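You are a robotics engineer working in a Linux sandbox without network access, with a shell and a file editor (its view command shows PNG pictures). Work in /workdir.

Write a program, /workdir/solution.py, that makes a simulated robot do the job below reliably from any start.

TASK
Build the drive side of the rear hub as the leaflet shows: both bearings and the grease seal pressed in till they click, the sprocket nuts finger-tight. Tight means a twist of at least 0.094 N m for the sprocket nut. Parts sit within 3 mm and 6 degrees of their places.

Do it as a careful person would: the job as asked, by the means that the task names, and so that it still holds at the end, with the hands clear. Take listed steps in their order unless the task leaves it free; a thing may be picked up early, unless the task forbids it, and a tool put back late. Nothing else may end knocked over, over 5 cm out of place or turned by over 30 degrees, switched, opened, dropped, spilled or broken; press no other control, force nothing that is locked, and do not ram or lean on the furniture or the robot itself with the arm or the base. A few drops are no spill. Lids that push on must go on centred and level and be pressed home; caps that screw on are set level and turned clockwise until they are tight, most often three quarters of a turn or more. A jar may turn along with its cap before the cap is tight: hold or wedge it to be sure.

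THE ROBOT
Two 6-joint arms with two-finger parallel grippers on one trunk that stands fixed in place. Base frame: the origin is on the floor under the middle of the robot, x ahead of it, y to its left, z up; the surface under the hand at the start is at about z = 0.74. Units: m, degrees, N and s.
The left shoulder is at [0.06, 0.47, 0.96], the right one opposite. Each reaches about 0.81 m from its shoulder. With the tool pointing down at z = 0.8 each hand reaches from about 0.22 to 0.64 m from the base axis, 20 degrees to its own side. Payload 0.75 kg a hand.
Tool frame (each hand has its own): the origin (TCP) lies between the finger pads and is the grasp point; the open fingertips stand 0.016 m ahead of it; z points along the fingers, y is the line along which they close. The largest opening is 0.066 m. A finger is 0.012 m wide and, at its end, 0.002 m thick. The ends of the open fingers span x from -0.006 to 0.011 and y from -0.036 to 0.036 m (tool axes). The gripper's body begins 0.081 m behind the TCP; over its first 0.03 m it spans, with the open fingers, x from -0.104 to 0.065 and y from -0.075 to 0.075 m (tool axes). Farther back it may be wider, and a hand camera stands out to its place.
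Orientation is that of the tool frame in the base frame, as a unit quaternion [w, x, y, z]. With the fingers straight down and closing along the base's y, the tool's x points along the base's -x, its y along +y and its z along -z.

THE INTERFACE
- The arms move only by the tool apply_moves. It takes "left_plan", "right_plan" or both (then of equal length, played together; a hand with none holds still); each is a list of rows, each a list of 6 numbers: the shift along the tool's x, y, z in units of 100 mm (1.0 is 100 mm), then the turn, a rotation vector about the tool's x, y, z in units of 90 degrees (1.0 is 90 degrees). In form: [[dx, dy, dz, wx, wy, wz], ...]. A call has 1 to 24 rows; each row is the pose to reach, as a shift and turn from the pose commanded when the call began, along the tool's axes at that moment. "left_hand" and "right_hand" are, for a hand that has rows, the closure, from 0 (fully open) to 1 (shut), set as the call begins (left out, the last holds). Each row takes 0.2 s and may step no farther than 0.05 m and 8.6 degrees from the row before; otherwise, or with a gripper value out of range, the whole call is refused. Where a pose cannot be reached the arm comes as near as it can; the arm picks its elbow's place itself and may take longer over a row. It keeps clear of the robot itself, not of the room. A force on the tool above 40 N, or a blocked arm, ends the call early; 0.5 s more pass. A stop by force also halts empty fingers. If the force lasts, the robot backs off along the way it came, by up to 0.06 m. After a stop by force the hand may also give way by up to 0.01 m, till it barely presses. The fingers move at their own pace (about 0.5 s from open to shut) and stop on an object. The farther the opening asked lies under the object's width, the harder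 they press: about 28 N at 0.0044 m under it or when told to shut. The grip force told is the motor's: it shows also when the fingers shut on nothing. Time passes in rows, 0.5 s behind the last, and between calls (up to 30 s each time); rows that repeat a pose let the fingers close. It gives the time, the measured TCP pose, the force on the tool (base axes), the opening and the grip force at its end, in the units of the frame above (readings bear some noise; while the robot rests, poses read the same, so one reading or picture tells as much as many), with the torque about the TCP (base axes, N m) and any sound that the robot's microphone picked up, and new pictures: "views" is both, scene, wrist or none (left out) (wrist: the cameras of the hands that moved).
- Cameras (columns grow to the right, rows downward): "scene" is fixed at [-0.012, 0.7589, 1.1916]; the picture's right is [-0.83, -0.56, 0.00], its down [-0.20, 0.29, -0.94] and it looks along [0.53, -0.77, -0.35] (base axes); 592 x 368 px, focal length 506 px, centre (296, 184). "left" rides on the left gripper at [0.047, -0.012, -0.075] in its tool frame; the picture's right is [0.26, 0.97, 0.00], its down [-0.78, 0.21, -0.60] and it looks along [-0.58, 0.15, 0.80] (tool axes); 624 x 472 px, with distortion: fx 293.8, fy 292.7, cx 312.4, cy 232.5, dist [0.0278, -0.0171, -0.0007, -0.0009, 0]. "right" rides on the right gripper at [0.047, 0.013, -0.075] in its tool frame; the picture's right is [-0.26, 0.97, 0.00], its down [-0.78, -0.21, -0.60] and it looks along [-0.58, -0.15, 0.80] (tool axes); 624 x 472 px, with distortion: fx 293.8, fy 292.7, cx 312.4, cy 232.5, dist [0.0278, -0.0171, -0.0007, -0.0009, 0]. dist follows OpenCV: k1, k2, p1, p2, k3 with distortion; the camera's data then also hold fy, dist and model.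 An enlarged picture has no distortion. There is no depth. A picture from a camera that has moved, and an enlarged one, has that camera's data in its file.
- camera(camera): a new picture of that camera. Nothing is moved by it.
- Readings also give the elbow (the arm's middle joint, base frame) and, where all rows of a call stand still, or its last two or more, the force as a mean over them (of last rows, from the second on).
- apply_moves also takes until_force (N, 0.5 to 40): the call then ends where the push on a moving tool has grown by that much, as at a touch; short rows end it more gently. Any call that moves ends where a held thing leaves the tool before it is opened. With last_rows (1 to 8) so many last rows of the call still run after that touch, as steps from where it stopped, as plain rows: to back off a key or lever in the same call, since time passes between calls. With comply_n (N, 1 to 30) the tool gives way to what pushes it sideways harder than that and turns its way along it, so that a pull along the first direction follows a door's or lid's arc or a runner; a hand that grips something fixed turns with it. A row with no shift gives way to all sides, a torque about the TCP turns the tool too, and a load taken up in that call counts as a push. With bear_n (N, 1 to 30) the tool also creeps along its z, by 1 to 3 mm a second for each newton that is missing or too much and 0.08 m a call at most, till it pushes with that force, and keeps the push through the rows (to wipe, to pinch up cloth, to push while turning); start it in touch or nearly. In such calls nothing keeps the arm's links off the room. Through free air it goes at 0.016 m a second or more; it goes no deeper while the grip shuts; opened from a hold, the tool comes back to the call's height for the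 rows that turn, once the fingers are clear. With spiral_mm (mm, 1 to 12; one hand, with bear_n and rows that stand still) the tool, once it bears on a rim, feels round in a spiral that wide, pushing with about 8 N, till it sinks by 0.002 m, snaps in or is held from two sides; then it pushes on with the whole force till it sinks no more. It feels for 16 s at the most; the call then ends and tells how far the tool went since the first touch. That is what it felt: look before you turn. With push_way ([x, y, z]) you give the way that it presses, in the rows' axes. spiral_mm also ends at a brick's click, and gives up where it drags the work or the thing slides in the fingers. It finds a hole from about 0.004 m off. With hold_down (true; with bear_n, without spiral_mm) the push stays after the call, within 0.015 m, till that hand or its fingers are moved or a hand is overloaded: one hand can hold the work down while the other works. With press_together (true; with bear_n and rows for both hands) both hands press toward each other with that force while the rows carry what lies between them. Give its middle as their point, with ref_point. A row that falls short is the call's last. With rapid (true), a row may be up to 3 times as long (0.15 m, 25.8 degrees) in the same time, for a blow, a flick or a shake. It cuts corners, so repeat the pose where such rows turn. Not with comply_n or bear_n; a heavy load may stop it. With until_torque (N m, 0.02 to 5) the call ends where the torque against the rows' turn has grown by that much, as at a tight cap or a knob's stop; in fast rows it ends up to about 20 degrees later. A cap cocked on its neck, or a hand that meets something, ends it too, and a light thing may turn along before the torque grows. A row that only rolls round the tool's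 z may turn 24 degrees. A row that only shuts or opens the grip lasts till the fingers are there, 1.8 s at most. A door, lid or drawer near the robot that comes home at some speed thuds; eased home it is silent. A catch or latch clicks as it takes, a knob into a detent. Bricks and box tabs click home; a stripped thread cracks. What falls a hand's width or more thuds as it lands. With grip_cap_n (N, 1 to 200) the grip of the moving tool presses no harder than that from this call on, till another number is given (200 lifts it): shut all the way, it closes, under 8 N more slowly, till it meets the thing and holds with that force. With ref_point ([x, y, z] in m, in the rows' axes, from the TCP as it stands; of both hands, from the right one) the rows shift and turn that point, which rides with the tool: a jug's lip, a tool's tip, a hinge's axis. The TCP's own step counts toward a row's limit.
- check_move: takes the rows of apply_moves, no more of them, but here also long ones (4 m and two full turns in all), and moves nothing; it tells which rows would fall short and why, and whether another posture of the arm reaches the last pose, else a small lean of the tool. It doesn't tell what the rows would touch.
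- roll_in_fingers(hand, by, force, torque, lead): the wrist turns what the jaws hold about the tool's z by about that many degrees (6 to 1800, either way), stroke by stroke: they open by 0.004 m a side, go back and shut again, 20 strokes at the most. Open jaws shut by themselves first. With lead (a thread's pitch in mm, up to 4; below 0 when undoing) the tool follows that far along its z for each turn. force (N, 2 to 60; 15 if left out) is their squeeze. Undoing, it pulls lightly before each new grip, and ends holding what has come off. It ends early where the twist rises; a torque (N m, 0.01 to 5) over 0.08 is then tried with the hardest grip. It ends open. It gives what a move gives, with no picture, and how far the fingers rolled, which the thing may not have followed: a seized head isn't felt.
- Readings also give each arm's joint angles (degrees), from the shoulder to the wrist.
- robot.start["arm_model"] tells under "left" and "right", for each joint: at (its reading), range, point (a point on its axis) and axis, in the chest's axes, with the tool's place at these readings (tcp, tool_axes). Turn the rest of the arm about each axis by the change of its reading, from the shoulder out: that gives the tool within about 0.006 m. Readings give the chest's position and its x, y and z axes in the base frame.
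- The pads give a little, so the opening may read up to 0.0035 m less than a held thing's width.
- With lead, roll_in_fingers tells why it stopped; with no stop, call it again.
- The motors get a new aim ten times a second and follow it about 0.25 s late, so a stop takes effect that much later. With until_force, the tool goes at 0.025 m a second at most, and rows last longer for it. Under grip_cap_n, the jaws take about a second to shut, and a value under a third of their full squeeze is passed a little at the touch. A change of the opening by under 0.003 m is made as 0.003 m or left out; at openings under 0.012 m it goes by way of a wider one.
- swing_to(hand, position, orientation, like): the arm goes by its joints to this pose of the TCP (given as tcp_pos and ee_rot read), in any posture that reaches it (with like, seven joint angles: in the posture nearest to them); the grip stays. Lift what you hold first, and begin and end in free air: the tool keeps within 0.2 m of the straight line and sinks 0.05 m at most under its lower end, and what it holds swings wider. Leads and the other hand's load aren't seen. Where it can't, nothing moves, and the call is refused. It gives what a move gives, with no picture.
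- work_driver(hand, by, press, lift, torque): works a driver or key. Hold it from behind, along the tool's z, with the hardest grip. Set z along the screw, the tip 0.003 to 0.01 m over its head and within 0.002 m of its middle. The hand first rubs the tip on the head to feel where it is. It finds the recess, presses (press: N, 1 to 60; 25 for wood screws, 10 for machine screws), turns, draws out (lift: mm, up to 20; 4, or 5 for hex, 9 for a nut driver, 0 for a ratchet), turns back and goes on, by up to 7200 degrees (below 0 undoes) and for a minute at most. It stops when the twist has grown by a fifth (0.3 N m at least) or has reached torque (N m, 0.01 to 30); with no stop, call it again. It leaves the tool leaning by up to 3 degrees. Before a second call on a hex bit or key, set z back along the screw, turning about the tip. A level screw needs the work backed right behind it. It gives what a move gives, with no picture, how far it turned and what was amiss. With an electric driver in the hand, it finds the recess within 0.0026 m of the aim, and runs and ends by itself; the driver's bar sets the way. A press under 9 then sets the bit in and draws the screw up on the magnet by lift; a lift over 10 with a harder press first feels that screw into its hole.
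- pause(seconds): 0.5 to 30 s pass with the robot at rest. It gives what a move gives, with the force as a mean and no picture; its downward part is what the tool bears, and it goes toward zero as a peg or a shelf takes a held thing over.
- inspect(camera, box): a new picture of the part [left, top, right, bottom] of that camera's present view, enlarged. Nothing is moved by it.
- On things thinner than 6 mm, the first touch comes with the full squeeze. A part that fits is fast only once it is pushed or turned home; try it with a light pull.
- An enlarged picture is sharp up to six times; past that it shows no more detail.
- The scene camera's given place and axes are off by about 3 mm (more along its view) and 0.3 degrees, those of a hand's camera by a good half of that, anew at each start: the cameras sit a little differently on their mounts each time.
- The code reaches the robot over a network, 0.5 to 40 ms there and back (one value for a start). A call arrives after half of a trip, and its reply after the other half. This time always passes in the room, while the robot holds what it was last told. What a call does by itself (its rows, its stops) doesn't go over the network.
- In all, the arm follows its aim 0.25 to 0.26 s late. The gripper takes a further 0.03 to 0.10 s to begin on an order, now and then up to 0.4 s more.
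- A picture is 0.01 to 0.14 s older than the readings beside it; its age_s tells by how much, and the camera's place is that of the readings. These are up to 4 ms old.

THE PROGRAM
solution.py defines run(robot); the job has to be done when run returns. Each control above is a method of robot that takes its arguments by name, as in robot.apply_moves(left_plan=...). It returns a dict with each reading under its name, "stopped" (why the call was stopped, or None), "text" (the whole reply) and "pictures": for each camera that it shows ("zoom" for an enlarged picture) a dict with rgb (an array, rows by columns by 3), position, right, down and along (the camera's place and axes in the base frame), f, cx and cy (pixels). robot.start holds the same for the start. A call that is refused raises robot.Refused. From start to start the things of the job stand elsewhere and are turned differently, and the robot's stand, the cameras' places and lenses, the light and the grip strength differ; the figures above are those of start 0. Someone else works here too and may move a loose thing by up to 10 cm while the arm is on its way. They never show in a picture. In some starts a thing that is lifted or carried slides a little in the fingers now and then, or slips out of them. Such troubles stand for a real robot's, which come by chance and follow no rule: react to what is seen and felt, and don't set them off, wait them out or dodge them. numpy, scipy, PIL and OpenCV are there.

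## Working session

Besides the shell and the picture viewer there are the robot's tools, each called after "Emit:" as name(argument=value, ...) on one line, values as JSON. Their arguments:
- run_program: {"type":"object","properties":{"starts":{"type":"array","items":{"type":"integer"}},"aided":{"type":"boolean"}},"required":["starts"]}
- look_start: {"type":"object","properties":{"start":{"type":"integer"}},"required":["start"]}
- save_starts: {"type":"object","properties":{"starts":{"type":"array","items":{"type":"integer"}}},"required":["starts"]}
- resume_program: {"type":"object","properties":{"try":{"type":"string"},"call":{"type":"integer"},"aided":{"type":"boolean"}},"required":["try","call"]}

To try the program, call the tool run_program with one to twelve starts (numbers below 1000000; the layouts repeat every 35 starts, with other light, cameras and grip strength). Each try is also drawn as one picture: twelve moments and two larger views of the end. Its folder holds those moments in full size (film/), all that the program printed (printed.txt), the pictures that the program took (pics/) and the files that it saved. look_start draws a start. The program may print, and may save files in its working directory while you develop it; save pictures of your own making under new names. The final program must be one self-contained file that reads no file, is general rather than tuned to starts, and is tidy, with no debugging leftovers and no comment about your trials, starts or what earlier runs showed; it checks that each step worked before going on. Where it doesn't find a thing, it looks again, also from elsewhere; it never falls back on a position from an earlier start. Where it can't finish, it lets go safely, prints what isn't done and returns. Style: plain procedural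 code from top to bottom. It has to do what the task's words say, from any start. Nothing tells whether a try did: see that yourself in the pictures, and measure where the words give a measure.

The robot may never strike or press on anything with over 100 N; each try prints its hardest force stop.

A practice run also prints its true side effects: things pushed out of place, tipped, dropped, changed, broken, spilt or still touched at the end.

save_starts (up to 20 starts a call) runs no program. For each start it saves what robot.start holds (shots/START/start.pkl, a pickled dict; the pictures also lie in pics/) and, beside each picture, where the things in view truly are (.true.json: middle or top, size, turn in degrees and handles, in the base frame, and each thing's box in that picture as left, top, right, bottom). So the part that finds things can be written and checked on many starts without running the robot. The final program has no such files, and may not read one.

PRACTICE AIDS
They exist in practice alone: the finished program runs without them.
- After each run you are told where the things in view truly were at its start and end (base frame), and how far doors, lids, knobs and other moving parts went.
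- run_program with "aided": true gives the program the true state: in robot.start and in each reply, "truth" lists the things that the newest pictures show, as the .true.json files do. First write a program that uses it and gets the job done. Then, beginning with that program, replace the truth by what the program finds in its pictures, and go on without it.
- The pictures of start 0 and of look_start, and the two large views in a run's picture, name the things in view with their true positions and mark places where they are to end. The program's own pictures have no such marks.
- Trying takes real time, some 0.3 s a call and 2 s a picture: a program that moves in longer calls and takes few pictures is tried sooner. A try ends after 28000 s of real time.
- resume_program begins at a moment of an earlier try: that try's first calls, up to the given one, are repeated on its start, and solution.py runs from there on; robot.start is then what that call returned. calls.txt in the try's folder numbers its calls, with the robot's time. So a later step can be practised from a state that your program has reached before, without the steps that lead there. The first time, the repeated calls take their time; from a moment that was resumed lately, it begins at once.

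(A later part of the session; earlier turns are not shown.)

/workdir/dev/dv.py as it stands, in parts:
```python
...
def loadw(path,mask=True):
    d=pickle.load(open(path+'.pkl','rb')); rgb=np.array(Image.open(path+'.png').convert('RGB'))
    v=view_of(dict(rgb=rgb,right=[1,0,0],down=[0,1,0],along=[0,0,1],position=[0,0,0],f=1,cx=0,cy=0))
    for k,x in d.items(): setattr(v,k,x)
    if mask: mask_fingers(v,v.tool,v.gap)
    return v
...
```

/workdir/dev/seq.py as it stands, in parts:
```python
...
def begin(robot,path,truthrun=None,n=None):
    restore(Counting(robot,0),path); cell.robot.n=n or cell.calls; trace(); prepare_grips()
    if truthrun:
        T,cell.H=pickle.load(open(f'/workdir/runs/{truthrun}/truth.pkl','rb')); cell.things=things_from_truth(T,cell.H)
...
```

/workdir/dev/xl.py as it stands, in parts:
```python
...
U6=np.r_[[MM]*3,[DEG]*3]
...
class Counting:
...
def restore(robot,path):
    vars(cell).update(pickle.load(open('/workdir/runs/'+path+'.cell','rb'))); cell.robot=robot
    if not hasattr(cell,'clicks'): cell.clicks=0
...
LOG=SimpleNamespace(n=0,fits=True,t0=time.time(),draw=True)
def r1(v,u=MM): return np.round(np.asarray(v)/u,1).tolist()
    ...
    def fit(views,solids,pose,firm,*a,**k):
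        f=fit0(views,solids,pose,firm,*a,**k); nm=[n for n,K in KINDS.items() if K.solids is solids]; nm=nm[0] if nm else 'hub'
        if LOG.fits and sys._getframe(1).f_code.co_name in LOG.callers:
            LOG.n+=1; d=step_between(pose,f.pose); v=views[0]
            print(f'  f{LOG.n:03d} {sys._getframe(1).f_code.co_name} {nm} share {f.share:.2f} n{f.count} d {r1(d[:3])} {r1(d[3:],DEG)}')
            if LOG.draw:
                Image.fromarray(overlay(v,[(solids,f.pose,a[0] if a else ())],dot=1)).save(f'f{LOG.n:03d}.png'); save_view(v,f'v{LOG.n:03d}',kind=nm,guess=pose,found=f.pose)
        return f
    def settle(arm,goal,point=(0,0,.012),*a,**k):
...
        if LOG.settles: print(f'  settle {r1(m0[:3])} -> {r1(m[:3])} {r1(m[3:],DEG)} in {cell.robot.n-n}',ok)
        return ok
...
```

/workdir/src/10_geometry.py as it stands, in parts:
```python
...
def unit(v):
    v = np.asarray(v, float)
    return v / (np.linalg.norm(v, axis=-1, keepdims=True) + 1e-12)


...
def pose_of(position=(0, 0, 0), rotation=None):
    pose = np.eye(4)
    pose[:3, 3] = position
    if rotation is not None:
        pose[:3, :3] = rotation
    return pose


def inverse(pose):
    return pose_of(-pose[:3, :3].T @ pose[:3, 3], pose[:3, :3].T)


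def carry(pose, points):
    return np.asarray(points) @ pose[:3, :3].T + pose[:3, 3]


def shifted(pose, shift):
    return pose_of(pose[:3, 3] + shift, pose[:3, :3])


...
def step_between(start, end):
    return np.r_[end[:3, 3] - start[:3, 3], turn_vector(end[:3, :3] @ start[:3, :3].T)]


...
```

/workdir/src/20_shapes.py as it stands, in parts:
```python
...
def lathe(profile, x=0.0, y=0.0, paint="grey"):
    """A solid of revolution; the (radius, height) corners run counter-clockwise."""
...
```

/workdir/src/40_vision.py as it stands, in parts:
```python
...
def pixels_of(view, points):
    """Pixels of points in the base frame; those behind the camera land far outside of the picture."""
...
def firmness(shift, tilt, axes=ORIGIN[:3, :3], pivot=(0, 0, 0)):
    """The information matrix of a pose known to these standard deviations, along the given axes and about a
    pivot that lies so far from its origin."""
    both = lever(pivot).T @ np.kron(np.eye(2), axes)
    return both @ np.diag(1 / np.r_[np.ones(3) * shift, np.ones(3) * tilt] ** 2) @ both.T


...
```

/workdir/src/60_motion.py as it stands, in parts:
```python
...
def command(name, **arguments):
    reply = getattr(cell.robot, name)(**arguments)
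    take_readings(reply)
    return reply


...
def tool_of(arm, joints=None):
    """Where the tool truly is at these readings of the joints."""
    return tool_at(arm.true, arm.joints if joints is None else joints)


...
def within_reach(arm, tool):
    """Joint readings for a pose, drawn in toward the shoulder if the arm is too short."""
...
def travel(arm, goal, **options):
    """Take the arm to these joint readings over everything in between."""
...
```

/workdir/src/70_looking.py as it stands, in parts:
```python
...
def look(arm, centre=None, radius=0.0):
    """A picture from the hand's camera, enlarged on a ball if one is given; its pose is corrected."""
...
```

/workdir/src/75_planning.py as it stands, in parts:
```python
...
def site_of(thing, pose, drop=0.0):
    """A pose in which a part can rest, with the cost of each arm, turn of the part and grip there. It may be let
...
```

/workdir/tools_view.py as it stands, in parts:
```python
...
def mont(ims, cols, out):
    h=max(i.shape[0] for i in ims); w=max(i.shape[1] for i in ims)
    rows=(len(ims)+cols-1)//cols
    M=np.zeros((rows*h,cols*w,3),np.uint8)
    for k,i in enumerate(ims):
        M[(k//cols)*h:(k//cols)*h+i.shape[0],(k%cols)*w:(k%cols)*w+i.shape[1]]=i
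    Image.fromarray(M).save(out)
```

```bash
cd /workdir; cat src/80_handling.py; cat dev/dv.py dev/xl.py dev/tp.py dev/seq.py dev/m.py solution.py
```

```text
# ---------------------------------------------------------------- picking up and setting down

def open_to(arm, gap):
    return {arm.hand + "_hand": float(np.clip(1 - gap / WIDEST, 0, 1))}


def hover_over(arm, tool, balls, heights):
    """Joint readings for the lowest clear pose above a pose of the tool."""
    joints = np.array([within_reach(arm, shifted(tool, way_up(tool) * height)) for height in heights])
    room = room_for(arm, joints, balls, obstacles(arm.held), 8 * MM)
    return joints[room.argmax()]


def see_resting(arm, thing):
    """Measure from close by where a part lies. Tells whether it is still there."""
    kind, middle = KINDS[thing.kind], middle_of(thing.kind, thing.pose)
    view = look(arm, middle, kind.reach + 9 * MM)
    firm = firmness(np.array([3, 3, 1]) * MM, np.array([1, 1, 5]) * DEG, pivot=middle - thing.pose[:3, 3])
    found = fit([view], kind.solids, thing.pose, firm, obstacles(thing), search=view.focal[0] * 0.04,
                reaches=(10, 6, 4, 3))
    if found.share > 0.6:
        thing.pose = found.pose
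    return found.share > 0.6


def see_held(arm):
    """Measure how the part lies in the hand. Tells whether it is still there."""
    kind = KINDS[arm.held.kind]
    view = look(arm, middle_of(arm.held.kind, tool_of(arm) @ arm.grasp), kind.reach + 4 * MM)
    pose = view.tool @ arm.grasp
    firm = firmness(np.array([2, 0.4, 2]) * MM, np.array([1, 3, 1]) * DEG, view.tool[:3, :3],
                    carry(view.tool, TIP - UP * 4 * MM) - pose[:3, 3])
    found = fit([view], kind.solids, pose, firm, search=view.focal[0] * 0.03, reaches=(10, 6, 4, 3))
    if found.share > 0.55:
        arm.grasp = inverse(view.tool) @ found.pose
    return found.share > 0.55


def pick_up(arm, thing, number):
    """Take a part, whose pose is already turned to suit the grip of that number, and lift it."""
    kind = KINDS[thing.kind]
    grasp, width = kind.grips[number], kind.widths[number]
    take_turn(arm)
    goal = hover_over(arm, thing.pose @ grasp, hand_cloud(WIDEST), np.array([35, 50, 70, 90, 120]) * MM)
    travel(arm, goal, **open_to(arm, WIDEST))
    if not see_resting(arm, thing):
        return False
    tool = thing.pose @ grasp
    grip(arm, width + SLACK)
    near = shifted(tool, way_up(tool) * 12 * MM)
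    slide(arm, near)
    settle(arm, near, aside=1.2 * MM, along=4 * MM)
    slide(arm, shifted(tool, UP * 1 * MM), pace=5 * MM)
    settle(arm, tool, aside=1.2 * MM, along=0.8 * MM)
    grip(arm, 0)
    if not width - 5 * MM < arm.gap < width + 3 * MM:
        grip(arm, width + SLACK)
        slide(arm, shifted(tool, way_up(tool) * 40 * MM))
        return False
    arm.held, arm.grasp, arm.width = thing, inverse(tool_of(arm)) @ thing.pose, width
    arm.grasp[1, 3] += inverse(grasp)[1, 3] - arm.grasp[1, 3]
    slide(arm, shifted(tool_of(arm), UP * 30 * MM), pace=8 * MM)
    return see_held(arm)


def register(arm, solids, pose, point, radius, screens):
    """Shift the arm's frame so that a body which stands fast is seen where it is known to be."""
    view = look(arm, point, radius)
    held = [(KINDS[arm.held.kind].solids, view.tool @ arm.grasp)] if arm.held else []
    found = fit([view], solids, pose, firmness(1.5 * MM, 0.3 * DEG, pivot=point - pose[:3, 3]), screens + held,
                search=view.focal[0] * 0.02, reaches=(7, 4, 3))
    if found.share > 0.5:
        mend = pose @ inverse(found.pose)
        arm.true.shoulder, arm.true.axes = carry(mend, arm.true.shoulder), mend[:3, :3] @ arm.true.axes
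    return found.share > 0.5


def seen_from_above(arm, seat):
    """Tie the arm's frame to what a seat belongs to."""
    others = [(KINDS[thing.kind].solids, thing.pose) for thing in cell.things if thing.placed]
    return register(arm, HUB, ORIGIN, UP * 70 * MM, 90 * MM, others)


def set_down(arm, goal, seat, release):
    """Lower the held part toward a pose, feel it in past its seat's entry and let go `release` above the pose."""
    thing = arm.held
    foot = np.r_[middle_of(thing.kind, goal)[:2], carry(goal, KINDS[thing.kind].skin)[:, 2].min()]

    def tool_for(rise):
        return shifted(goal, UP * rise) @ inverse(arm.grasp)

    def point():
        return carry(arm.grasp @ inverse(goal), foot)

    def rise_now():
        return carry(tool_of(arm), point())[2] - foot[2]

    over, entry = seat.over - foot[2], seat.entry - foot[2]
    travel(arm, within_reach(arm, tool_for(over + 16 * MM)))
    settle(arm, tool_for(over + 10 * MM), point(), aside=1.5 * MM, along=4 * MM)
    for attempt in range(6):
        if not see_held(arm):
            return False
        seen_from_above(arm, seat)
        if rise_now() > entry + 20 * MM:
            settle(arm, tool_for(over + 6 * MM), point(), aside=1 * MM, along=3 * MM)
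            slide(arm, tool_for(entry + 8 * MM), pace=5 * MM)
            seen_from_above(arm, seat)
        settle(arm, tool_for(entry + 4 * MM), point(), aside=0.6 * MM, along=1.5 * MM)
        depth = min(entry - release, 9 * MM)
        for extra in (1 * MM, 4 * MM, 8 * MM):
            if rise_now() > entry - 0.6 * depth:
                slide(arm, tool_for(entry - depth - extra), pace=3 * MM, free=False)
        if rise_now() < entry - 0.6 * depth:
            break
        slide(arm, tool_for(entry + 9 * MM), pace=5 * MM, free=False)
    else:
        return False
    for extra in (0, 2 * MM, 5 * MM):
        if rise_now() > release + 1.5 * MM:
            slide(arm, tool_for(release - extra), pace=4 * MM, free=False)
    let_go(arm, goal)
    return True


def let_go(arm, pose):
    arm.held.pose, arm.held = pose, None
    grip(arm, arm.width + SLACK)
    tool = tool_of(arm)
    slide(arm, shifted(tool, way_up(tool) * 45 * MM), pace=7 * MM)


def press_home(point, gap, start):
    """Press with both fingertips, `gap` apart, on a part whose top is at height `start` and belongs at a point."""
    azimuth, tilt, roll = (grid.ravel() * DEG for grid in np.meshgrid(range(0, 360, 10), range(9, 58, 3), (0, 180)))
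    tools = np.tile(np.eye(4), (len(tilt), 1, 1))
    tools[:, :3, :3] = spin(2, azimuth) @ spin(1, math.pi - tilt) @ spin(2, roll)
    toes = TOES[(tools[:, 2, :3] @ TOES.T).argmin(1)]
    tools[:, :3, 3] = point - np.einsum("nij,nj->ni", tools[:, :3, :3], toes)
    costs = np.array([posture_cost(arm, tools, gap) + 4 * np.sin(tilt) ** 2 + 0.7 * arm.parked for arm in cell.arms])
    bodies = [(HUB, ORIGIN)] + [(KINDS[thing.kind].solids, thing.pose) for thing in cell.things if thing.placed]
    for side, k in np.array(np.unravel_index(np.argsort(costs, axis=None), costs.shape)).T[:np.isfinite(costs).sum()]:
        arm = cell.arms[side]
        path = joints_for(arm.true, np.array([shifted(tools[k], UP * rise * MM) for rise in (1, 12, 25, 45)]))
        if room_for(arm, path, hand_cloud(gap), bodies, 3 * MM).min() > 0.8 * MM:
            break
    else:
        return False
    take_turn(arm)
    tool, toe, clicks = tools[k], toes[k], cell.clicks
    travel(arm, path[-1], **open_to(arm, gap))
    seen_from_above(arm, None)
    near = shifted(tool, UP * (start - point[2] + 6 * MM))
    slide(arm, near, pace=8 * MM)
    settle(arm, near, toe, aside=0.8 * MM, along=3 * MM)
    slide(arm, shifted(near, -UP * 7 * MM), pace=3 * MM, free=False)
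    for force in range(3, 45, 3):
        here = shifted(tool, UP * (carry(tool_of(arm), toe)[2] - point[2]))
        joints = within_reach(arm, shifted(here, -UP * 0.5 * MM))
        follow(arm, [joints], free=False, load=-force * jacobian(arm.true, joints, carry(here, toe))[2])
        print(force, np.round(miss_of(arm, tool, toe) / np.r_[[MM] * 3, [DEG] * 3], 1), arm.wrench[:3], cell.clicks)
        if cell.clicks > clicks or arm.astray:
            break
    follow(arm, [arm.joints], free=False)
    slide(arm, shifted(tool, UP * 45 * MM), pace=8 * MM)
    return cell.clicks > clicks
"""dev helpers: load the src modules into one namespace, draw overlays"""
import sys, glob, pickle, os, time, json
sys.path.insert(0,'/workdir'); sys.path.insert(0,'/workdir/dev')
from PIL import Image
from tools_view import mont
for _f in sorted(glob.glob('/workdir/src/*.py')):
    exec(compile(open(_f).read(),_f,'exec'),globals())
np.set_printoptions(precision=4, suppress=True, linewidth=200, legacy='1.25')
def loadv(path):
    d=pickle.load(open(path+'.pkl','rb')); p=dict(d['pic']); p['rgb']=np.array(Image.open(path+'.png').convert('RGB'))
    v=view_of(p); v.state=d['state']; v.truth=d.get('truth'); return v
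def overlay(view,items,scale=1,crop=None,gamma=0.8,dot=2):
    im=(255*(view.rgb/255.)**gamma).astype(np.uint8)
    o=np.zeros(2)
    if crop is not None:
        x0,y0,x1,y1=[int(c) for c in crop]; im=cv2.getRectSubPix(im,(x1-x0,y1-y0),((x0+x1-1)/2,(y0+y1-1)/2)); o=np.array([x0,y0])
    im=cv2.resize(im,None,fx=scale,fy=scale,interpolation=cv2.INTER_CUBIC)
    cols=[(255,0,0),(0,255,0),(0,255,255),(255,0,255),(255,255,0)]
    for k,it in enumerate(items):
        pts,tan=outline(view,it[0],it[1],it[2] if len(it)>2 else (),most=3000)
        for u in pixels_of(view,carry(it[1],pts)):
            x,y=(u-o+0.5)*scale-0.5
            if 0<=x<im.shape[1]-1 and 0<=y<im.shape[0]-1: im[int(round(y)):int(round(y))+dot,int(round(x)):int(round(x))+dot]=cols[k%5]
    return im
def tcp_of(state,hand):
    q=state[hand+'_ee_rot']; return pose_of(state[hand+'_tcp_pos'],Rotation.from_quat([q[1],q[2],q[3],q[0]]).as_matrix())
def loadw(path,mask=True):
    d=pickle.load(open(path+'.pkl','rb')); rgb=np.array(Image.open(path+'.png').convert('RGB'))
    v=view_of(dict(rgb=rgb,right=[1,0,0],down=[0,1,0],along=[0,0,1],position=[0,0,0],f=1,cx=0,cy=0))
    for k,x in d.items(): setattr(v,k,x)
    if mask: mask_fingers(v,v.tool,v.gap)
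    return v
def truth_of(start):
    T={}
    for c in ('scene','left','right'):
        for t in json.load(open(f'/workdir/shots/{start}/pics/000_{c}.true.json'))['things']: T[(t['name'],)+tuple(t['centre'])]=t
    return list(T.values())
"""exploration helpers on top of src"""
from dv import *
import dv
NAMES={'distance tube':'tube','hub bearing':'hub bearing','cush rubber':'rubber','sealing ring':'O-ring','flanged sleeve':'sleeve','sprocket carrier':'carrier','carrier bearing':'carrier bearing','grease seal':'seal','axle collar':'collar','rear sprocket':'sprocket','sprocket nut':'nut','bearing driver':'driver'}
U6=np.r_[[MM]*3,[DEG]*3]
def save_view(view,name,**extra):
    Image.fromarray(view.rgb).save(name+'.png')
    pickle.dump(dict(pose=view.pose,focal=view.focal,centre=view.centre,lens=view.lens,tool=view.tool,gap=view.gap,hand=view.arm.hand,joints=view.joints,mount=view.arm.mount,told=view.arm.told_mount,**extra),open(name+'.pkl','wb'))
def report():
    for a in cell.arms:
        if a.sightings:
            M=np.array([step_between(ORIGIN,tool_of(a,j)@a.mount@s) for j,s,f in a.sightings])
            print(a.hand,len(M),'res',np.round(M.std(0)/U6,2))
def hub_truth(truth):
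    return np.r_[np.array([t for t in truth if t['name']=='sealing ring'][0]['centre'][:2])-[.07,.3],.749]
def save_cell(name):
    r=cell.robot; del cell.robot
    pickle.dump(vars(cell),open(name+'.cell','wb')); cell.robot=r
class Counting:
    def __init__(s,robot,n=0): s.r=robot; s.n=n; s.start=robot.start; s.Refused=robot.Refused; s.last=robot.start
    def __getattr__(s,k):
        f=getattr(s.r,k)
        def g(**a):
            s.n+=1; r=f(**a)
            if 'truth' in r: s.last=r
            extra=[l for l in r.get('text','').split('\n') if not any(l.startswith(p) for p in ('time_s','left_','right_','left joints','right joints','chest','picture','zoom','camera'))and l.strip()]
            if (extra or r.get('stopped')) and k not in('inspect','camera'): print('  !!',s.n,k,r.get('stopped'),' | '.join(extra)[:260])
            return r
        return g
def restore(robot,path):
    vars(cell).update(pickle.load(open('/workdir/runs/'+path+'.cell','rb'))); cell.robot=robot
    if not hasattr(cell,'clicks'): cell.clicks=0
# ---- tracing of the src functions
LOG=SimpleNamespace(n=0,fits=True,t0=time.time(),draw=True)
def r1(v,u=MM): return np.round(np.asarray(v)/u,1).tolist()
def trace():
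    look0,fit0,settle0,grip0=dv.look,dv.fit,dv.settle,dv.grip
    def fit(views,solids,pose,firm,*a,**k):
        f=fit0(views,solids,pose,firm,*a,**k); nm=[n for n,K in KINDS.items() if K.solids is solids]; nm=nm[0] if nm else 'hub'
        if LOG.fits and sys._getframe(1).f_code.co_name in LOG.callers:
            LOG.n+=1; d=step_between(pose,f.pose); v=views[0]
            print(f'  f{LOG.n:03d} {sys._getframe(1).f_code.co_name} {nm} share {f.share:.2f} n{f.count} d {r1(d[:3])} {r1(d[3:],DEG)}')
            if LOG.draw:
                Image.fromarray(overlay(v,[(solids,f.pose,a[0] if a else ())],dot=1)).save(f'f{LOG.n:03d}.png'); save_view(v,f'v{LOG.n:03d}',kind=nm,guess=pose,found=f.pose)
        return f
    def settle(arm,goal,point=(0,0,.012),*a,**k):
        n=cell.robot.n; m0=miss_of(arm,goal,point); ok=settle0(arm,goal,point,*a,**k); m=miss_of(arm,goal,point)
        if LOG.settles: print(f'  settle {r1(m0[:3])} -> {r1(m[:3])} {r1(m[3:],DEG)} in {cell.robot.n-n}',ok)
        return ok
    def grip(arm,gap,*a,**k):
        r=grip0(arm,gap,*a,**k)
        if LOG.grips: print(f'  grip {gap/MM:.1f} -> {arm.gap/MM:.1f}')
        return r
    dv.fit,dv.settle,dv.grip=fit,settle,grip; globals().update(fit=fit,settle=settle,grip=grip)
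LOG.callers={'see_resting','see_held','register','run','see_placed'}; LOG.settles=LOG.grips=True
def truth_now(name,H):
    return [(r1(np.array(t['centre'])-H),t['tilt'],t['yaw']) for t in cell.robot.last['truth'] if NAMES[t['name']]==name]
def checkpoint(name):
    cell.calls=cell.robot.n; save_cell(name); print('CHECKPOINT',name,cell.robot.n)
from xl import *
from ortho import RUNS
import dv
def things_from_truth(T,H):
    out=[]
    for t in T:
        k=NAMES[t['name']]; c=np.array(t['centre'])-H; tl=t['tilt']*DEG
        R=spin(1,tl*np.sign(c[0]) if t['tilt']<60 else tl)@spin(2,t['yaw']*DEG if KINDS[k].folds else 0)
        if k=='sprocket': R=np.eye(3)
        p=pose_of(c,R)@pose_of((0,0,-KINDS[k].height/2))
        if t['tilt']==0 and k not in('sprocket','O-ring'): p[2,3]=float(floor_under(p[:3,3]))
        out.append(SimpleNamespace(kind=k,pose=p,tilt=t['tilt'],placed=False))
    out.append(SimpleNamespace(kind='driver',pose=pose_of((-.14,.3,0)),tilt=0,placed=False))
    return out
STEPS=[('tube',27.5,40),('hub bearing',74,13),('rubber',61,14),('rubber',61,14),('rubber',61,14),('rubber',61,14),('O-ring',80,6),('sleeve',86,4),('carrier',68.8,2),('carrier bearing',88.5,20),('seal',100.5,8),('collar',100.5,8),('sprocket',90.4,17),('nut',106,0),('nut',106,0),('nut',106,0)]
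def goals_for(kind,z):
    taken=[t.pose[:2,3] for t in cell.things if t.placed and t.kind==kind]
    if kind=='rubber': G=[pose_of(44*MM*heading(k*90*DEG)+UP*z*MM,spin(2,k*90*DEG)) for k in range(4)]
    elif kind=='nut': G=[pose_of(50*MM*heading(k*90*DEG)+UP*z*MM,spin(2,a*DEG)) for k in range(4) for a in (0,15,30,45)]
    elif kind=='sprocket': G=[pose_of(UP*z*MM,spin(2,a*DEG)) for a in (0,90)]
    else: G=[pose_of(UP*z*MM)]
    return [g for g in G if all(np.linalg.norm(g[:2,3]-p)>.01 for p in taken)]
if __name__=='__main__':
  prepare_grips(); print({k:(len(v.grips),len(v.turns)) for k,v in KINDS.items()})
  for s in map(int,sys.argv[1:]):
    vars(cell).update(pickle.load(open(RUNS[s]+'/cal.cell','rb'))); T,H=pickle.load(open(RUNS[s]+'/truth.pkl','rb')); cell.things=things_from_truth(T,H); print('==',s,H[:2])
    for kind,z,drop in STEPS:
        th=[t for t in cell.things if t.kind==kind and not t.placed][0]; t0=time.time()
        G=[site_of(th,g,drop*MM) for g in goals_for(kind,z)]; st=site_of(th,th.pose)
        mv,c=cheapest_way(th,st,G,[])
        if mv:
            side,g,a,b=mv[0]; K=KINDS[kind]; ta=a.cost[side,:,g].argmin(); tb=b.cost[side,:,g].argmin(); A=a.pose@K.turns[ta]@K.grips[g]; B=b.pose@K.turns[tb]@K.grips[g]
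            print(f'{kind:16s} t{th.tilt:<3} {HANDS[side]:5s} cost {c-5:.1f} tilt {angle_between(A[:3,2],-UP)/DEG:.0f}/{angle_between(B[:3,2],-UP)/DEG:.0f} cam {B[2,0]:+.1f} rise {b.rise[side,tb,g]/MM:.0f} elbow {joints_for(cell.arms[side].true,A)[2]/DEG:.0f}/{joints_for(cell.arms[side].true,B)[2]/DEG:.0f} {time.time()-t0:.1f}s')
            th.pose=b.pose
        else: print(f'{kind:16s} t{th.tilt:<3} NONE',np.round(th.pose[:3,3]/MM),[np.isfinite(x).sum() for x in st.cost],[sum(np.isfinite(g.cost[k]).sum() for g in G) for k in (0,1)],f'{time.time()-t0:.1f}s'); th.pose=G[0].pose
        th.placed=True
from tp import *
import xl
SEATS={'tube':(26,129,129,34),'hub bearing':(74,129,129,13),'rubber':(61,84,84,15),'O-ring':(80,129,86,6),'sleeve':(86,129,129,4),'carrier':(68.8,129,81,2),'carrier bearing':(88.5,129,107.5,21),'seal':(100.5,129,107.5,9),'collar':(100.5,129,129,8),'sprocket':(90.4,129,108.8,19),'nut':(104,109,108.8,2)}
def begin(robot,path,truthrun=None,n=None):
    restore(Counting(robot,0),path); cell.robot.n=n or cell.calls; trace(); prepare_grips()
    if truthrun:
        T,cell.H=pickle.load(open(f'/workdir/runs/{truthrun}/truth.pkl','rb')); cell.things=things_from_truth(T,cell.H)
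def place(kind):
    z,over,entry,drop=SEATS[kind]; K=KINDS[kind]; best=None
    for th in [t for t in cell.things if t.kind==kind and not t.placed]:
        mv,c=cheapest_way(th,site_of(th,th.pose),[site_of(th,g,drop*MM) for g in goals_for(kind,z)],[])
        if mv and (best is None or c<best[0]): best=(c,th,mv)
    c,th,mv=best; side,g,a,b=mv[0]; arm=cell.arms[side]; ta=a.cost[side,:,g].argmin(); tb=b.cost[side,:,g].argmin(); goal=b.pose@K.turns[tb]
    print('==',kind,arm.hand,f'cost {c-5:.1f} tilt {angle_between((goal@K.grips[g])[:3,2],-UP)/DEG:.0f} rise {b.rise[side,tb,g]/MM:.0f}')
    th.pose=th.pose@K.turns[ta]
    assert pick_up(arm,th,g)
    print('  grasp err',r1(step_between(K.grips[g],inverse(arm.grasp))/U6,1),'held at',r1(middle_of(kind,tool_of(arm)@arm.grasp)),truth_now(kind,cell.H)[:4])
    ok=set_down(arm,goal,SimpleNamespace(over=over*MM,entry=entry*MM),b.rise[side,tb,g]); th.placed=True
    peek(arm,kind); assert ok
    return th,arm
def peek(arm,kind,r=.05):
    LOG.n+=1; save_view(dv.look(arm,UP*.09,r),f'f{LOG.n:03d}'); print(f'  f{LOG.n:03d} now',truth_now(kind,cell.H))
import sys; sys.path.insert(0,'/workdir/dev')
from dv import *
run,w,cols=sys.argv[1],int(sys.argv[2]),int(sys.argv[3])
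fs=[f for p in sys.argv[4:] for f in sorted(glob.glob(f'/workdir/runs/{run}/{p}.png'))]
ims=[]
for f in fs:
    i=np.array(Image.open(f).convert('RGB')); i=cv2.resize((255*(i/255.)**0.8).astype(np.uint8),(w,w*i.shape[0]//i.shape[1]),interpolation=cv2.INTER_AREA)
    cv2.putText(i,os.path.basename(f)[:-4],(3,12),0,0.4,(255,255,0),1); ims.append(i)
mont(ims,cols,'/workdir/pics/m.png'); print(len(ims))
import sys; sys.path.insert(0,'/workdir/dev')
from seq import *
def run(robot):
    begin(robot,'017_start0/cal','017_start0',83); LOG.settles=LOG.grips=LOG.fits=False
    place('tube'); checkpoint('tube')
    def probe(arm,goal,seat,release):
        checkpoint('held'); kind=arm.held.kind
        foot=np.r_[0,0,carry(goal,KINDS[kind].skin)[:,2].min()]
        T=lambda z,o=(0,0): shifted(goal,np.r_[np.array(o)*MM,z*MM-foot[2]])@inverse(arm.grasp)
        P=lambda: carry(arm.grasp@inverse(goal),foot); at=lambda: carry(tool_of(arm),P())
        travel(arm,within_reach(arm,T(145))); g0=arm.grasp
        for o in ((0,0),(0,0),(0,0),(.7,0),(0,.7),(-.7,0),(0,-.7),(1.3,0),(0,1.3),(-1.3,0),(0,-1.3)):
            settle(arm,T(134,o),P(),aside=.5*MM,along=1.5*MM); see_held(arm); seen_from_above(arm,None)
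            est=middle_of(kind,tool_of(arm)@arm.grasp); tr=truth_now(kind,cell.H)[0]
            out=[r1(at())]
            for z in (131,129,127,125):
                follow(arm,[arm.joints+correction(arm,T(z,o),P())],free=z>130); out.append(r1(at()))
            see_held(arm); LOG.n+=1; save_view(look(arm,UP*.135,.03),f'f{LOG.n:03d}')
            print(o,'est-truth',r1(est/MM-tr[0],1),*out,truth_now(kind,cell.H)[0],'pivot',r1(step_between(g0,arm.grasp)[3:],DEG))
            slide(arm,T(139),pace=4*MM,free=False)
        sys.exit()
    import seq; seq.set_down=probe
    place('hub bearing')
```

```bash
cd /workdir; cat runs/024_start0/printed.txt | cut -c1-220; python3 dev/m.py 024_start0 400 4 'f00[2-9]' 'f01[0-3]'
```

```text
== tube left cost 4.5 tilt 36 rise 26
  grasp err [1.6, 0.1, 0.9, -0.7, -0.2, -0.3] held at [99.9, 356.5, 56.7] [([100.0, 356.0, 53.0], 1, -63.0)]
  f001 now [([0.0, 0.0, 49.0], 0, -138.0)]
CHECKPOINT tube 110
== hub bearing left cost 2.7 tilt 36 rise 12
  grasp err [1.4, 0.1, 0.8, -0.2, -0.2, 0.1] held at [113.6, 252.2, 37.6] [([114.0, 252.0, 36.0], 0, 50.0)]
CHECKPOINT held 119
(0, 0) est-truth [-0.7, 0.4, 0.8] [0.3, 0.4, 132.8] [0.3, 0.1, 131.8] [0.4, -0.0, 129.4] [0.7, 0.1, 128.2] [0.1, 0.2, 127.4] ([1.0, 0.0, 132.0], 1, 38.0) pivot [-0.1, 0.2, -0.1]
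(0, 0) est-truth [0.7, -1.0, 6.1] [0.7, -1.0, 135.1] [0.0, 0.4, 128.8] [-0.5, 0.5, 127.5] [-0.6, 0.5, 127.0] [-0.0, 0.1, 126.3] ([0.0, 0.0, 131.0], 3, 38.0) pivot [-0.5, -2.6, -0.4]
(0, 0) est-truth [-0.9, 0.4, 1.2] [0.0, 0.4, 132.2] [0.4, -0.4, 132.0] [0.3, -0.6, 129.9] [0.3, -0.5, 128.2] [-0.4, 0.4, 126.9] ([1.0, 0.0, 132.0], 1, 38.0) pivot [-0.4, -3.6, -0.4]
(0.7, 0) est-truth [-1.0, 0.5, 1.0] [1.0, -0.5, 134.0] [0.4, 0.2, 130.1] [0.3, 0.1, 129.1] [-0.1, -0.0, 127.2] [0.7, -0.9, 127.0] ([1.0, -1.0, 132.0], 5, 39.0) pivot [-0.6, -8.1, -0.5]
(0, 0.7) est-truth [-0.4, 0.5, 1.1] [-0.6, 1.8, 132.1] [0.9, 1.1, 131.0] [0.9, 1.7, 128.8] [1.0, 0.5, 129.5] [0.6, 0.1, 127.8] ([1.0, -1.0, 133.0], 0, 39.0) pivot [-0.7, -10.6, -0.6]
(-0.7, 0) est-truth [-0.3, 0.1, 1.2] [-1.3, 0.1, 134.2] [0.1, -0.2, 132.5] [-1.7, 0.3, 128.4] [-0.9, -0.2, 128.1] [-0.4, 0.2, 127.6] ([1.0, -1.0, 132.0], 0, 39.0) pivot [-0.7, -10.7, -0.6]
(0, -0.7) est-truth [-0.4, 0.0, 0.2] [0.6, -0.9, 132.2] [-0.5, -1.0, 132.1] [0.7, 0.1, 130.4] [1.0, 0.1, 128.4] [1.1, 0.1, 128.1] ([2.0, 0.0, 133.0], 0, 39.0) pivot [-0.7, -10.7, -0.6]
(1.3, 0) est-truth [-0.9, 0.3, 1.1] [1.1, 0.3, 134.1] [0.6, -0.6, 131.5] [1.1, 0.2, 128.3] [1.2, 0.3, 128.2] [1.2, -0.1, 128.0] ([2.0, -1.0, 133.0], 1, 39.0) pivot [-0.7, -10.9, -0.6]
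(0, 1.3) est-truth [-0.7, 0.2, 1.4] [0.2, 1.3, 133.4] [-0.7, 0.5, 131.9] [0.3, 1.7, 129.2] [-0.0, 1.0, 128.2] [-0.7, 1.0, 124.6] ([0.0, 0.0, 129.0], 1, 39.0) pivot [-0.8, -11.5, -0.7]
(-1.3, 0) est-truth [0.1, 0.8, 1.0] [-0.8, 0.9, 134.0] [-4.0, -0.8, 129.4] [-2.0, -0.8, 130.0] [-0.3, 0.2, 128.2] [-0.2, 0.5, 126.7] ([0.0, 0.0, 132.0], 0, 39.0) pivot [-0.8, -11.4, -0.7]
(0, -1.3) est-truth [-0.9, 0.7, 0.9] [0.1, -1.3, 134.9] [0.2, -1.4, 133.9] [-0.1, -0.9, 129.1] [-0.1, -1.1, 128.5] [0.0, -1.5, 128.1] ([1.0, -2.0, 133.0], 3, 38.0) pivot [-0.8, -13.9, -0.8]
11
```

View /workdir/pics/m.png

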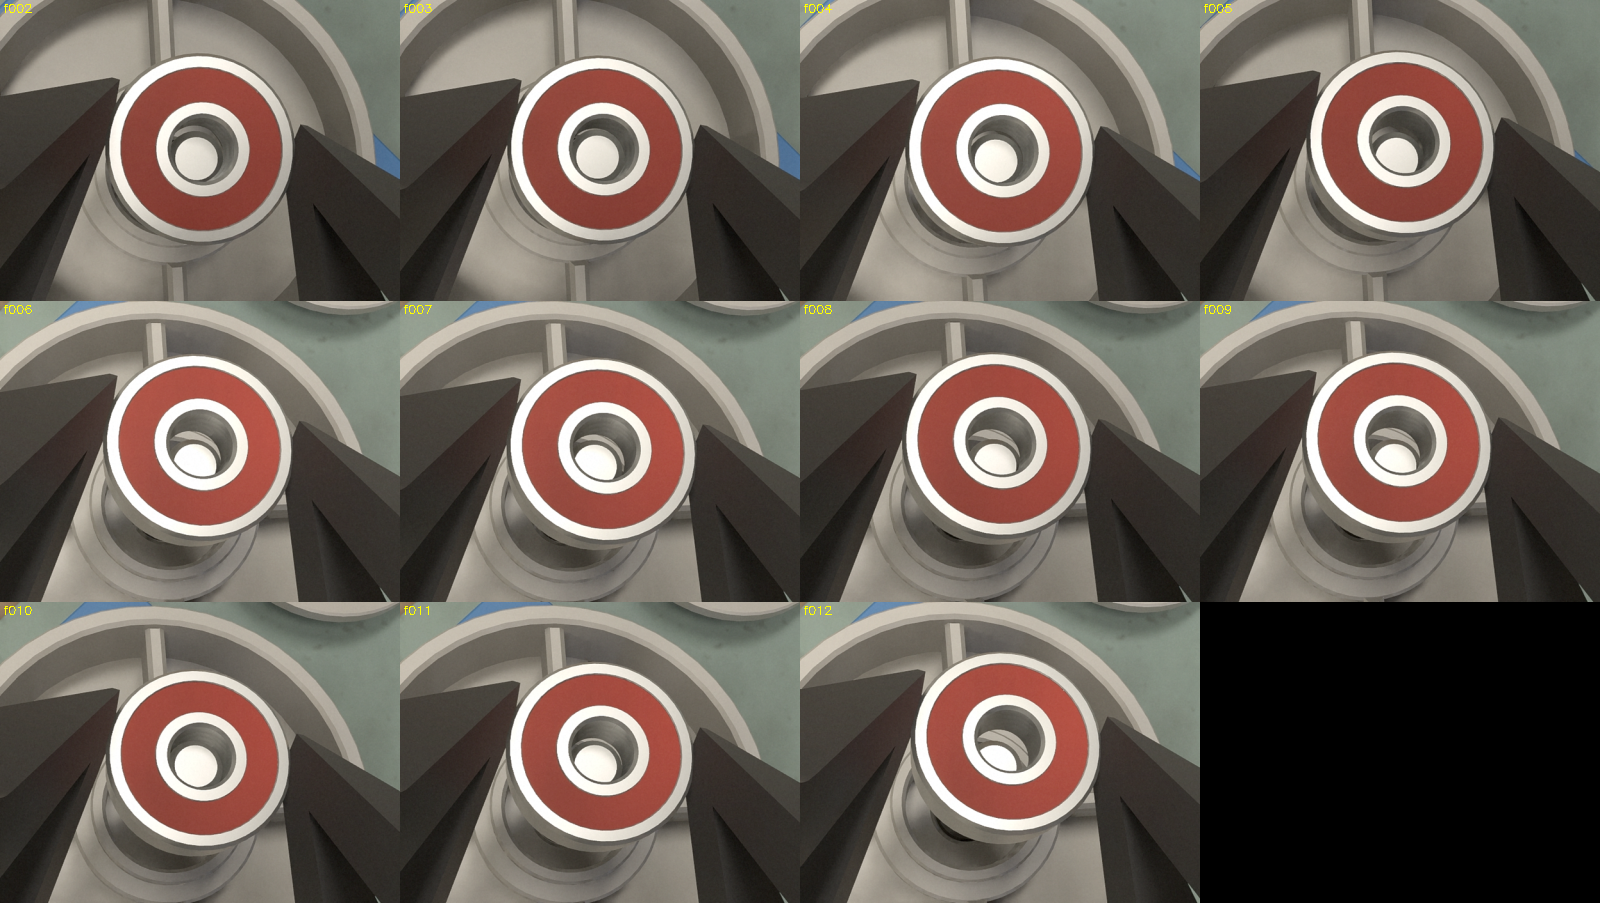

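```bash
cd /workdir; cat > dev/bore.py <<'E'
from xl import *
restore(None,'024_start0/held'); arm=cell.arms[0]; K=KINDS['hub bearing']
ims=[]; g=arm.grasp
piv=[0.2,-2.6,-3.6,-8.1,-10.6,-10.7,-10.7,-10.9,-11.5,-11.4,-13.9]
for n in range(2,13):
    v=loadw(f'runs/024_start0/f{n:03d}')
    pose=v.tool@g
    firm=firmness(np.array([2,.4,2])*MM,np.array([1,6,1])*DEG,v.tool[:3,:3],carry(v.tool,TIP-UP*4*MM)-pose[:3,3])
    f=fit([v],K.solids,pose,firm,search=v.focal[0]*.03,reaches=(14,10,6,4,3)); g=inverse(v.tool)@f.pose
    f2=fit([v],K.solids,f.pose,firmness(2*MM,3*DEG),reaches=(4,3,3))
    top=[lathe([(0,120),(6,120),(6,127.5),(4.5,129),(0,129)])]
    s=fit([v],top,ORIGIN,firmness(np.array([1.5,1.5,.05])*MM,.01*DEG),[(K.solids,f.pose)],search=12,reaches=(5,4,3))
    sight=unit(UP*.129-v.pose[:3,3])
    print(n,f'{f.share:.2f}',r1(f.pose[:3,3]),r1(f.pose[:3,2],DEG)[:2],'free',f'{f2.share:.2f}',r1(f2.pose[:3,3]),r1(f2.pose[:3,2],DEG)[:2],'spindle',f'{s.share:.2f}',s.count,r1(s.pose[:3,3]),'sight',np.round(sight,2))
    c=pixels_of(v,UP*.133)
    ims.append(overlay(v,[(K.solids,f2.pose),(top,s.pose,[(K.solids,f.pose)])],scale=2,crop=(c[0]-100,c[1]-100,c[0]+100,c[1]+100),dot=2))
mont(ims[:8],4,'pics/m.png')
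E
python3 dev/bore.py
```

```text
2 0.97 [1.3, -0.5, 127.8] [0.4, 0.1] free 0.97 [1.3, -0.5, 127.8] [0.4, 0.1] spindle 0.86 44 [0.5, -0.0, 0.0] sight [-0.07 -0.16 -0.98]
3 0.96 [0.5, -0.0, 126.8] [1.8, -2.8] free 0.96 [0.5, -0.0, 126.8] [1.9, -2.8] spindle 0.91 34 [0.3, -0.1, 0.0] sight [-0.05 -0.15 -0.99]
4 0.96 [0.4, 0.1, 127.1] [0.8, -0.6] free 0.96 [0.4, 0.1, 127.1] [0.8, -0.5] spindle 0.97 34 [-0.1, 0.3, 0.0] sight [-0.03 -0.2  -0.98]
5 0.95 [0.9, -1.0, 127.3] [3.1, -4.4] free 0.94 [0.9, -1.0, 127.3] [3.1, -4.4] spindle 0.86 28 [-0.1, -0.3, 0.0] sight [-0.03 -0.2  -0.98]
6 0.94 [1.3, -0.6, 128.1] [-0.2, 0.1] free 0.94 [1.3, -0.6, 128.1] [-0.2, 0.1] spindle 0.97 29 [0.0, -0.0, 0.0] sight [ 0.04 -0.3  -0.95]
7 0.95 [0.3, -0.6, 128.0] [0.1, 0.1] free 0.95 [0.3, -0.6, 128.0] [0.1, 0.1] spindle 0.97 31 [-0.1, -0.1, 0.0] sight [ 0.04 -0.3  -0.95]
8 0.94 [1.7, -0.9, 128.4] [-0.2, 0.1] free 0.94 [1.7, -0.9, 128.4] [-0.2, 0.1] spindle 0.96 27 [0.1, -0.3, 0.0] sight [ 0.04 -0.3  -0.95]
9 0.94 [2.1, -0.7, 128.7] [0.2, -0.4] free 0.94 [2.1, -0.7, 128.7] [0.2, -0.4] spindle 0.96 27 [0.3, 0.1, 0.0] sight [ 0.03 -0.29 -0.96]
10 0.91 [-0.3, -0.1, 124.9] [0.2, -0.7] free 0.91 [-0.3, -0.1, 124.9] [0.2, -0.7] spindle 1.00 18 [-0.3, -0.5, 0.0] sight [ 0.05 -0.31 -0.95]
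11 0.94 [0.6, -0.1, 127.2] [0.3, -0.1] free 0.95 [0.6, -0.1, 127.2] [0.3, -0.1] spindle 1.00 30 [0.2, -0.1, 0.0] sight [ 0.04 -0.31 -0.95]
12 0.95 [0.6, -1.9, 128.7] [1.8, -2.4] free 0.95 [0.6, -1.9, 128.7] [1.8, -2.3] spindle 0.92 25 [0.1, 0.1, -0.0] sight [ 0.04 -0.29 -0.96]
```

View /workdir/pics/m.png

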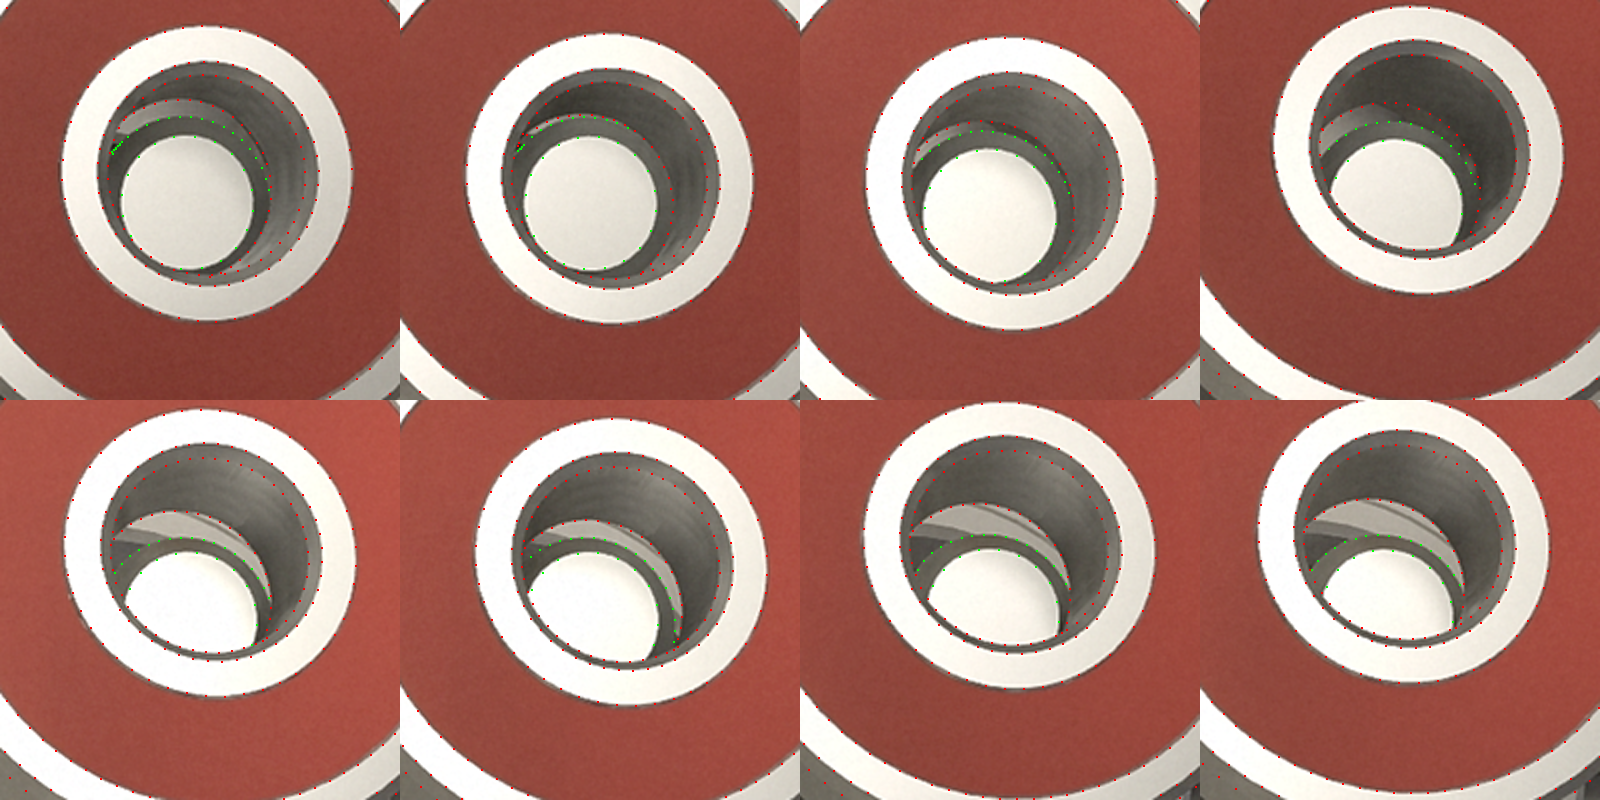

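```bash
cd /workdir; cat > solution.py <<'E'
import sys; sys.path.insert(0,'/workdir/dev')
from seq import *
def run(robot):
    begin(robot,'024_start0/held'); LOG.settles=LOG.grips=LOG.fits=False
    arm=cell.arms[0]; kind='hub bearing'; K=KINDS[kind]; th=arm.held
    b=site_of(th,pose_of(UP*.074),13*MM); g=np.argmin([np.abs(step_between(x,inverse(arm.grasp))/U6).sum() for x in K.grips])
    best=min(range(len(K.turns)),key=lambda t:b.cost[0,t,g]); goal=b.pose@K.turns[best]
    foot=np.r_[0,0,.074]
    T=lambda z,o=(0,0): shifted(goal,np.r_[np.array(o)*MM,z*MM-foot[2]])@inverse(arm.grasp)
    P=lambda: carry(arm.grasp@inverse(goal),foot); at=lambda: carry(tool_of(arm),P())
    travel(arm,within_reach(arm,T(150)))
    for z in (145,139,143,136,141):
        settle(arm,T(z),P(),aside=.7*MM,along=1.5*MM); a=tool_of(arm); v=look(arm,UP*.135,.03); v2=look(arm,UP*.135,.03)
        r=command('pause',seconds=.5); p1=tool_of(arm); r=command('pause',seconds=3); p2=tool_of(arm); v3=look(arm,UP*.135,.03)
        print(z,*[r1(step_between(a,x)/U6,1) for x in (v.tool,v2.tool,p1,p2,v3.tool)],sep='\n    ')
    print(list(cell.robot.inspect(camera='left',box=[0,0,200,150]).keys())); print({k:x for k,x in cell.robot.inspect(camera='left',box=[0,0,200,150])['pictures']['zoom'].items() if k!='rgb'})
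E
```

```text
(no output)
```

Emit:
resume_program(try="024_start0", call=119, aided=true)

```text
start 0: the program ran to its end; ended at 184 s after 42 calls; force stops 0; side effects: hub bearing is still touched; picture: runs/025_start0/film.png
truly, at the start (base frame, m): distance tube middle [0.63, 0.356, 0.772], turned -63.0 degrees; sealing ring middle [0.6, 0.3, 0.765], turned -90.0 degrees; cush rubber middle [0.46, 0.147, 0.759], turned 121.0 degrees; cush rubber middle [0.473, 0.337, 0.759], turned -98.0 degrees; cush rubber middle [0.503, 0.24, 0.759], turned 101.0 degrees; cush rubber middle [0.393, 0.245, 0.759], turned 92.0 degrees; flanged sleeve middle [0.356, 0.146, 0.756], turned -144.0 degrees; sprocket carrier middle [0.575, -0.185, 0.769], turned -90.0 degrees; axle collar middle [0.346, 0.085, 0.759], turned 138.0 degrees; rear sprocket middle [0.423, -0.27, 0.762], turned -90.0 degrees; hub bearing middle [0.643, 0.251, 0.755], turned 49.0 degrees; carrier bearing middle [0.657, -0.305, 0.753], turned -119.0 degrees; grease seal middle [0.517, -0.301, 0.753], turned 2.0 degrees; sprocket nut middle [0.404, 0.067, 0.754], turned -90.0 degrees; sprocket nut middle [0.351, -0.093, 0.754], turned -132.0 degrees; sprocket nut middle [0.561, 0.16, 0.754], turned -86.0 degrees
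truly, at the end (base frame, m): distance tube middle [0.53, 0.0, 0.798], turned -138.0 degrees; sealing ring middle [0.6, 0.3, 0.765], turned -90.0 degrees; cush rubber middle [0.46, 0.147, 0.759], turned 121.0 degrees; cush rubber middle [0.473, 0.337, 0.759], turned -98.0 degrees; cush rubber middle [0.503, 0.24, 0.759], turned 101.0 degrees; cush rubber middle [0.393, 0.245, 0.759], turned 92.0 degrees; flanged sleeve middle [0.356, 0.146, 0.756], turned -144.0 degrees; sprocket carrier middle [0.575, -0.185, 0.769], turned -90.0 degrees; axle collar middle [0.346, 0.085, 0.759], turned 138.0 degrees; rear sprocket middle [0.423, -0.27, 0.762], turned -90.0 degrees; hub bearing middle [0.532, 0.0, 0.897], turned 34.0 degrees; carrier bearing middle [0.657, -0.305, 0.753], turned -119.0 degrees; grease seal middle [0.517, -0.301, 0.753], turned 2.0 degrees; sprocket nut middle [0.404, 0.067, 0.754], turned -90.0 degrees; sprocket nut middle [0.351, -0.093, 0.754], turned -132.0 degrees; sprocket nut middle [0.561, 0.16, 0.754], turned -86.0 degrees
145
    [0.9, -0.7, 0.3, -0.1, 0.1, -0.1]
    [0.8, -0.8, 0.3, -0.1, 0.1, -0.1]
    [-0.1, -0.2, -0.1, -0.0, -0.0, -0.0]
    [-0.1, -0.7, -0.4, -0.0, -0.0, -0.0]
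    [0.7, -1.2, -0.2, -0.1, 0.1, -0.1]
139
    [0.8, -0.6, 0.3, -0.1, 0.0, -0.1]
    [0.8, -0.6, 0.3, -0.1, 0.0, -0.1]
    [-0.2, 0.1, -0.5, 0.0, 0.1, -0.0]
    [-0.8, 0.2, -2.0, 0.2, 0.2, -0.0]
    [0.1, -0.3, -1.6, 0.1, 0.2, -0.2]
143
    [1.1, -0.6, 0.4, -0.1, 0.0, -0.1]
    [1.0, -0.6, 0.6, -0.1, 0.0, -0.1]
    [-0.1, 0.1, 0.8, -0.0, -0.0, -0.0]
    [-0.6, 0.0, 1.9, -0.0, -0.0, -0.1]
    [0.4, -0.3, 2.3, -0.1, 0.0, -0.1]
136
    [0.9, -0.4, 0.4, -0.1, 0.1, -0.1]
    [0.9, -0.4, 0.4, -0.1, 0.1, -0.1]
    [0.2, 0.0, -0.1, 0.0, -0.0, -0.0]
    [0.4, -0.0, 0.1, 0.0, -0.0, -0.0]
    [1.4, -0.5, 0.6, -0.1, 0.0, -0.1]
141
    [0.8, -0.7, 0.2, -0.1, 0.0, -0.1]
    [0.8, -0.7, 0.2, -0.1, 0.0, -0.1]
    [0.2, -0.0, 0.5, -0.0, -0.1, 0.1]
    [0.5, -0.4, 2.3, -0.1, -0.3, 0.0]
    [1.2, -1.0, 2.6, -0.2, -0.2, -0.1]
['stopped', 'text', '3.10 times; it has an f, cx and cy of its own', 'truth', 'pictures']
{'position': array([0.5376, 0.0115, 0.9896]), 'right': array([-0.7772, -0.6211,  0.1004]), 'down': array([-0.6151,  0.7837,  0.0864]), 'along': array([-0.1324,  0.0054, -0.9912]), 'f': 910.0, 'cx': 966.9, 'cy': 723.1, 'age_s': 0.041}
```

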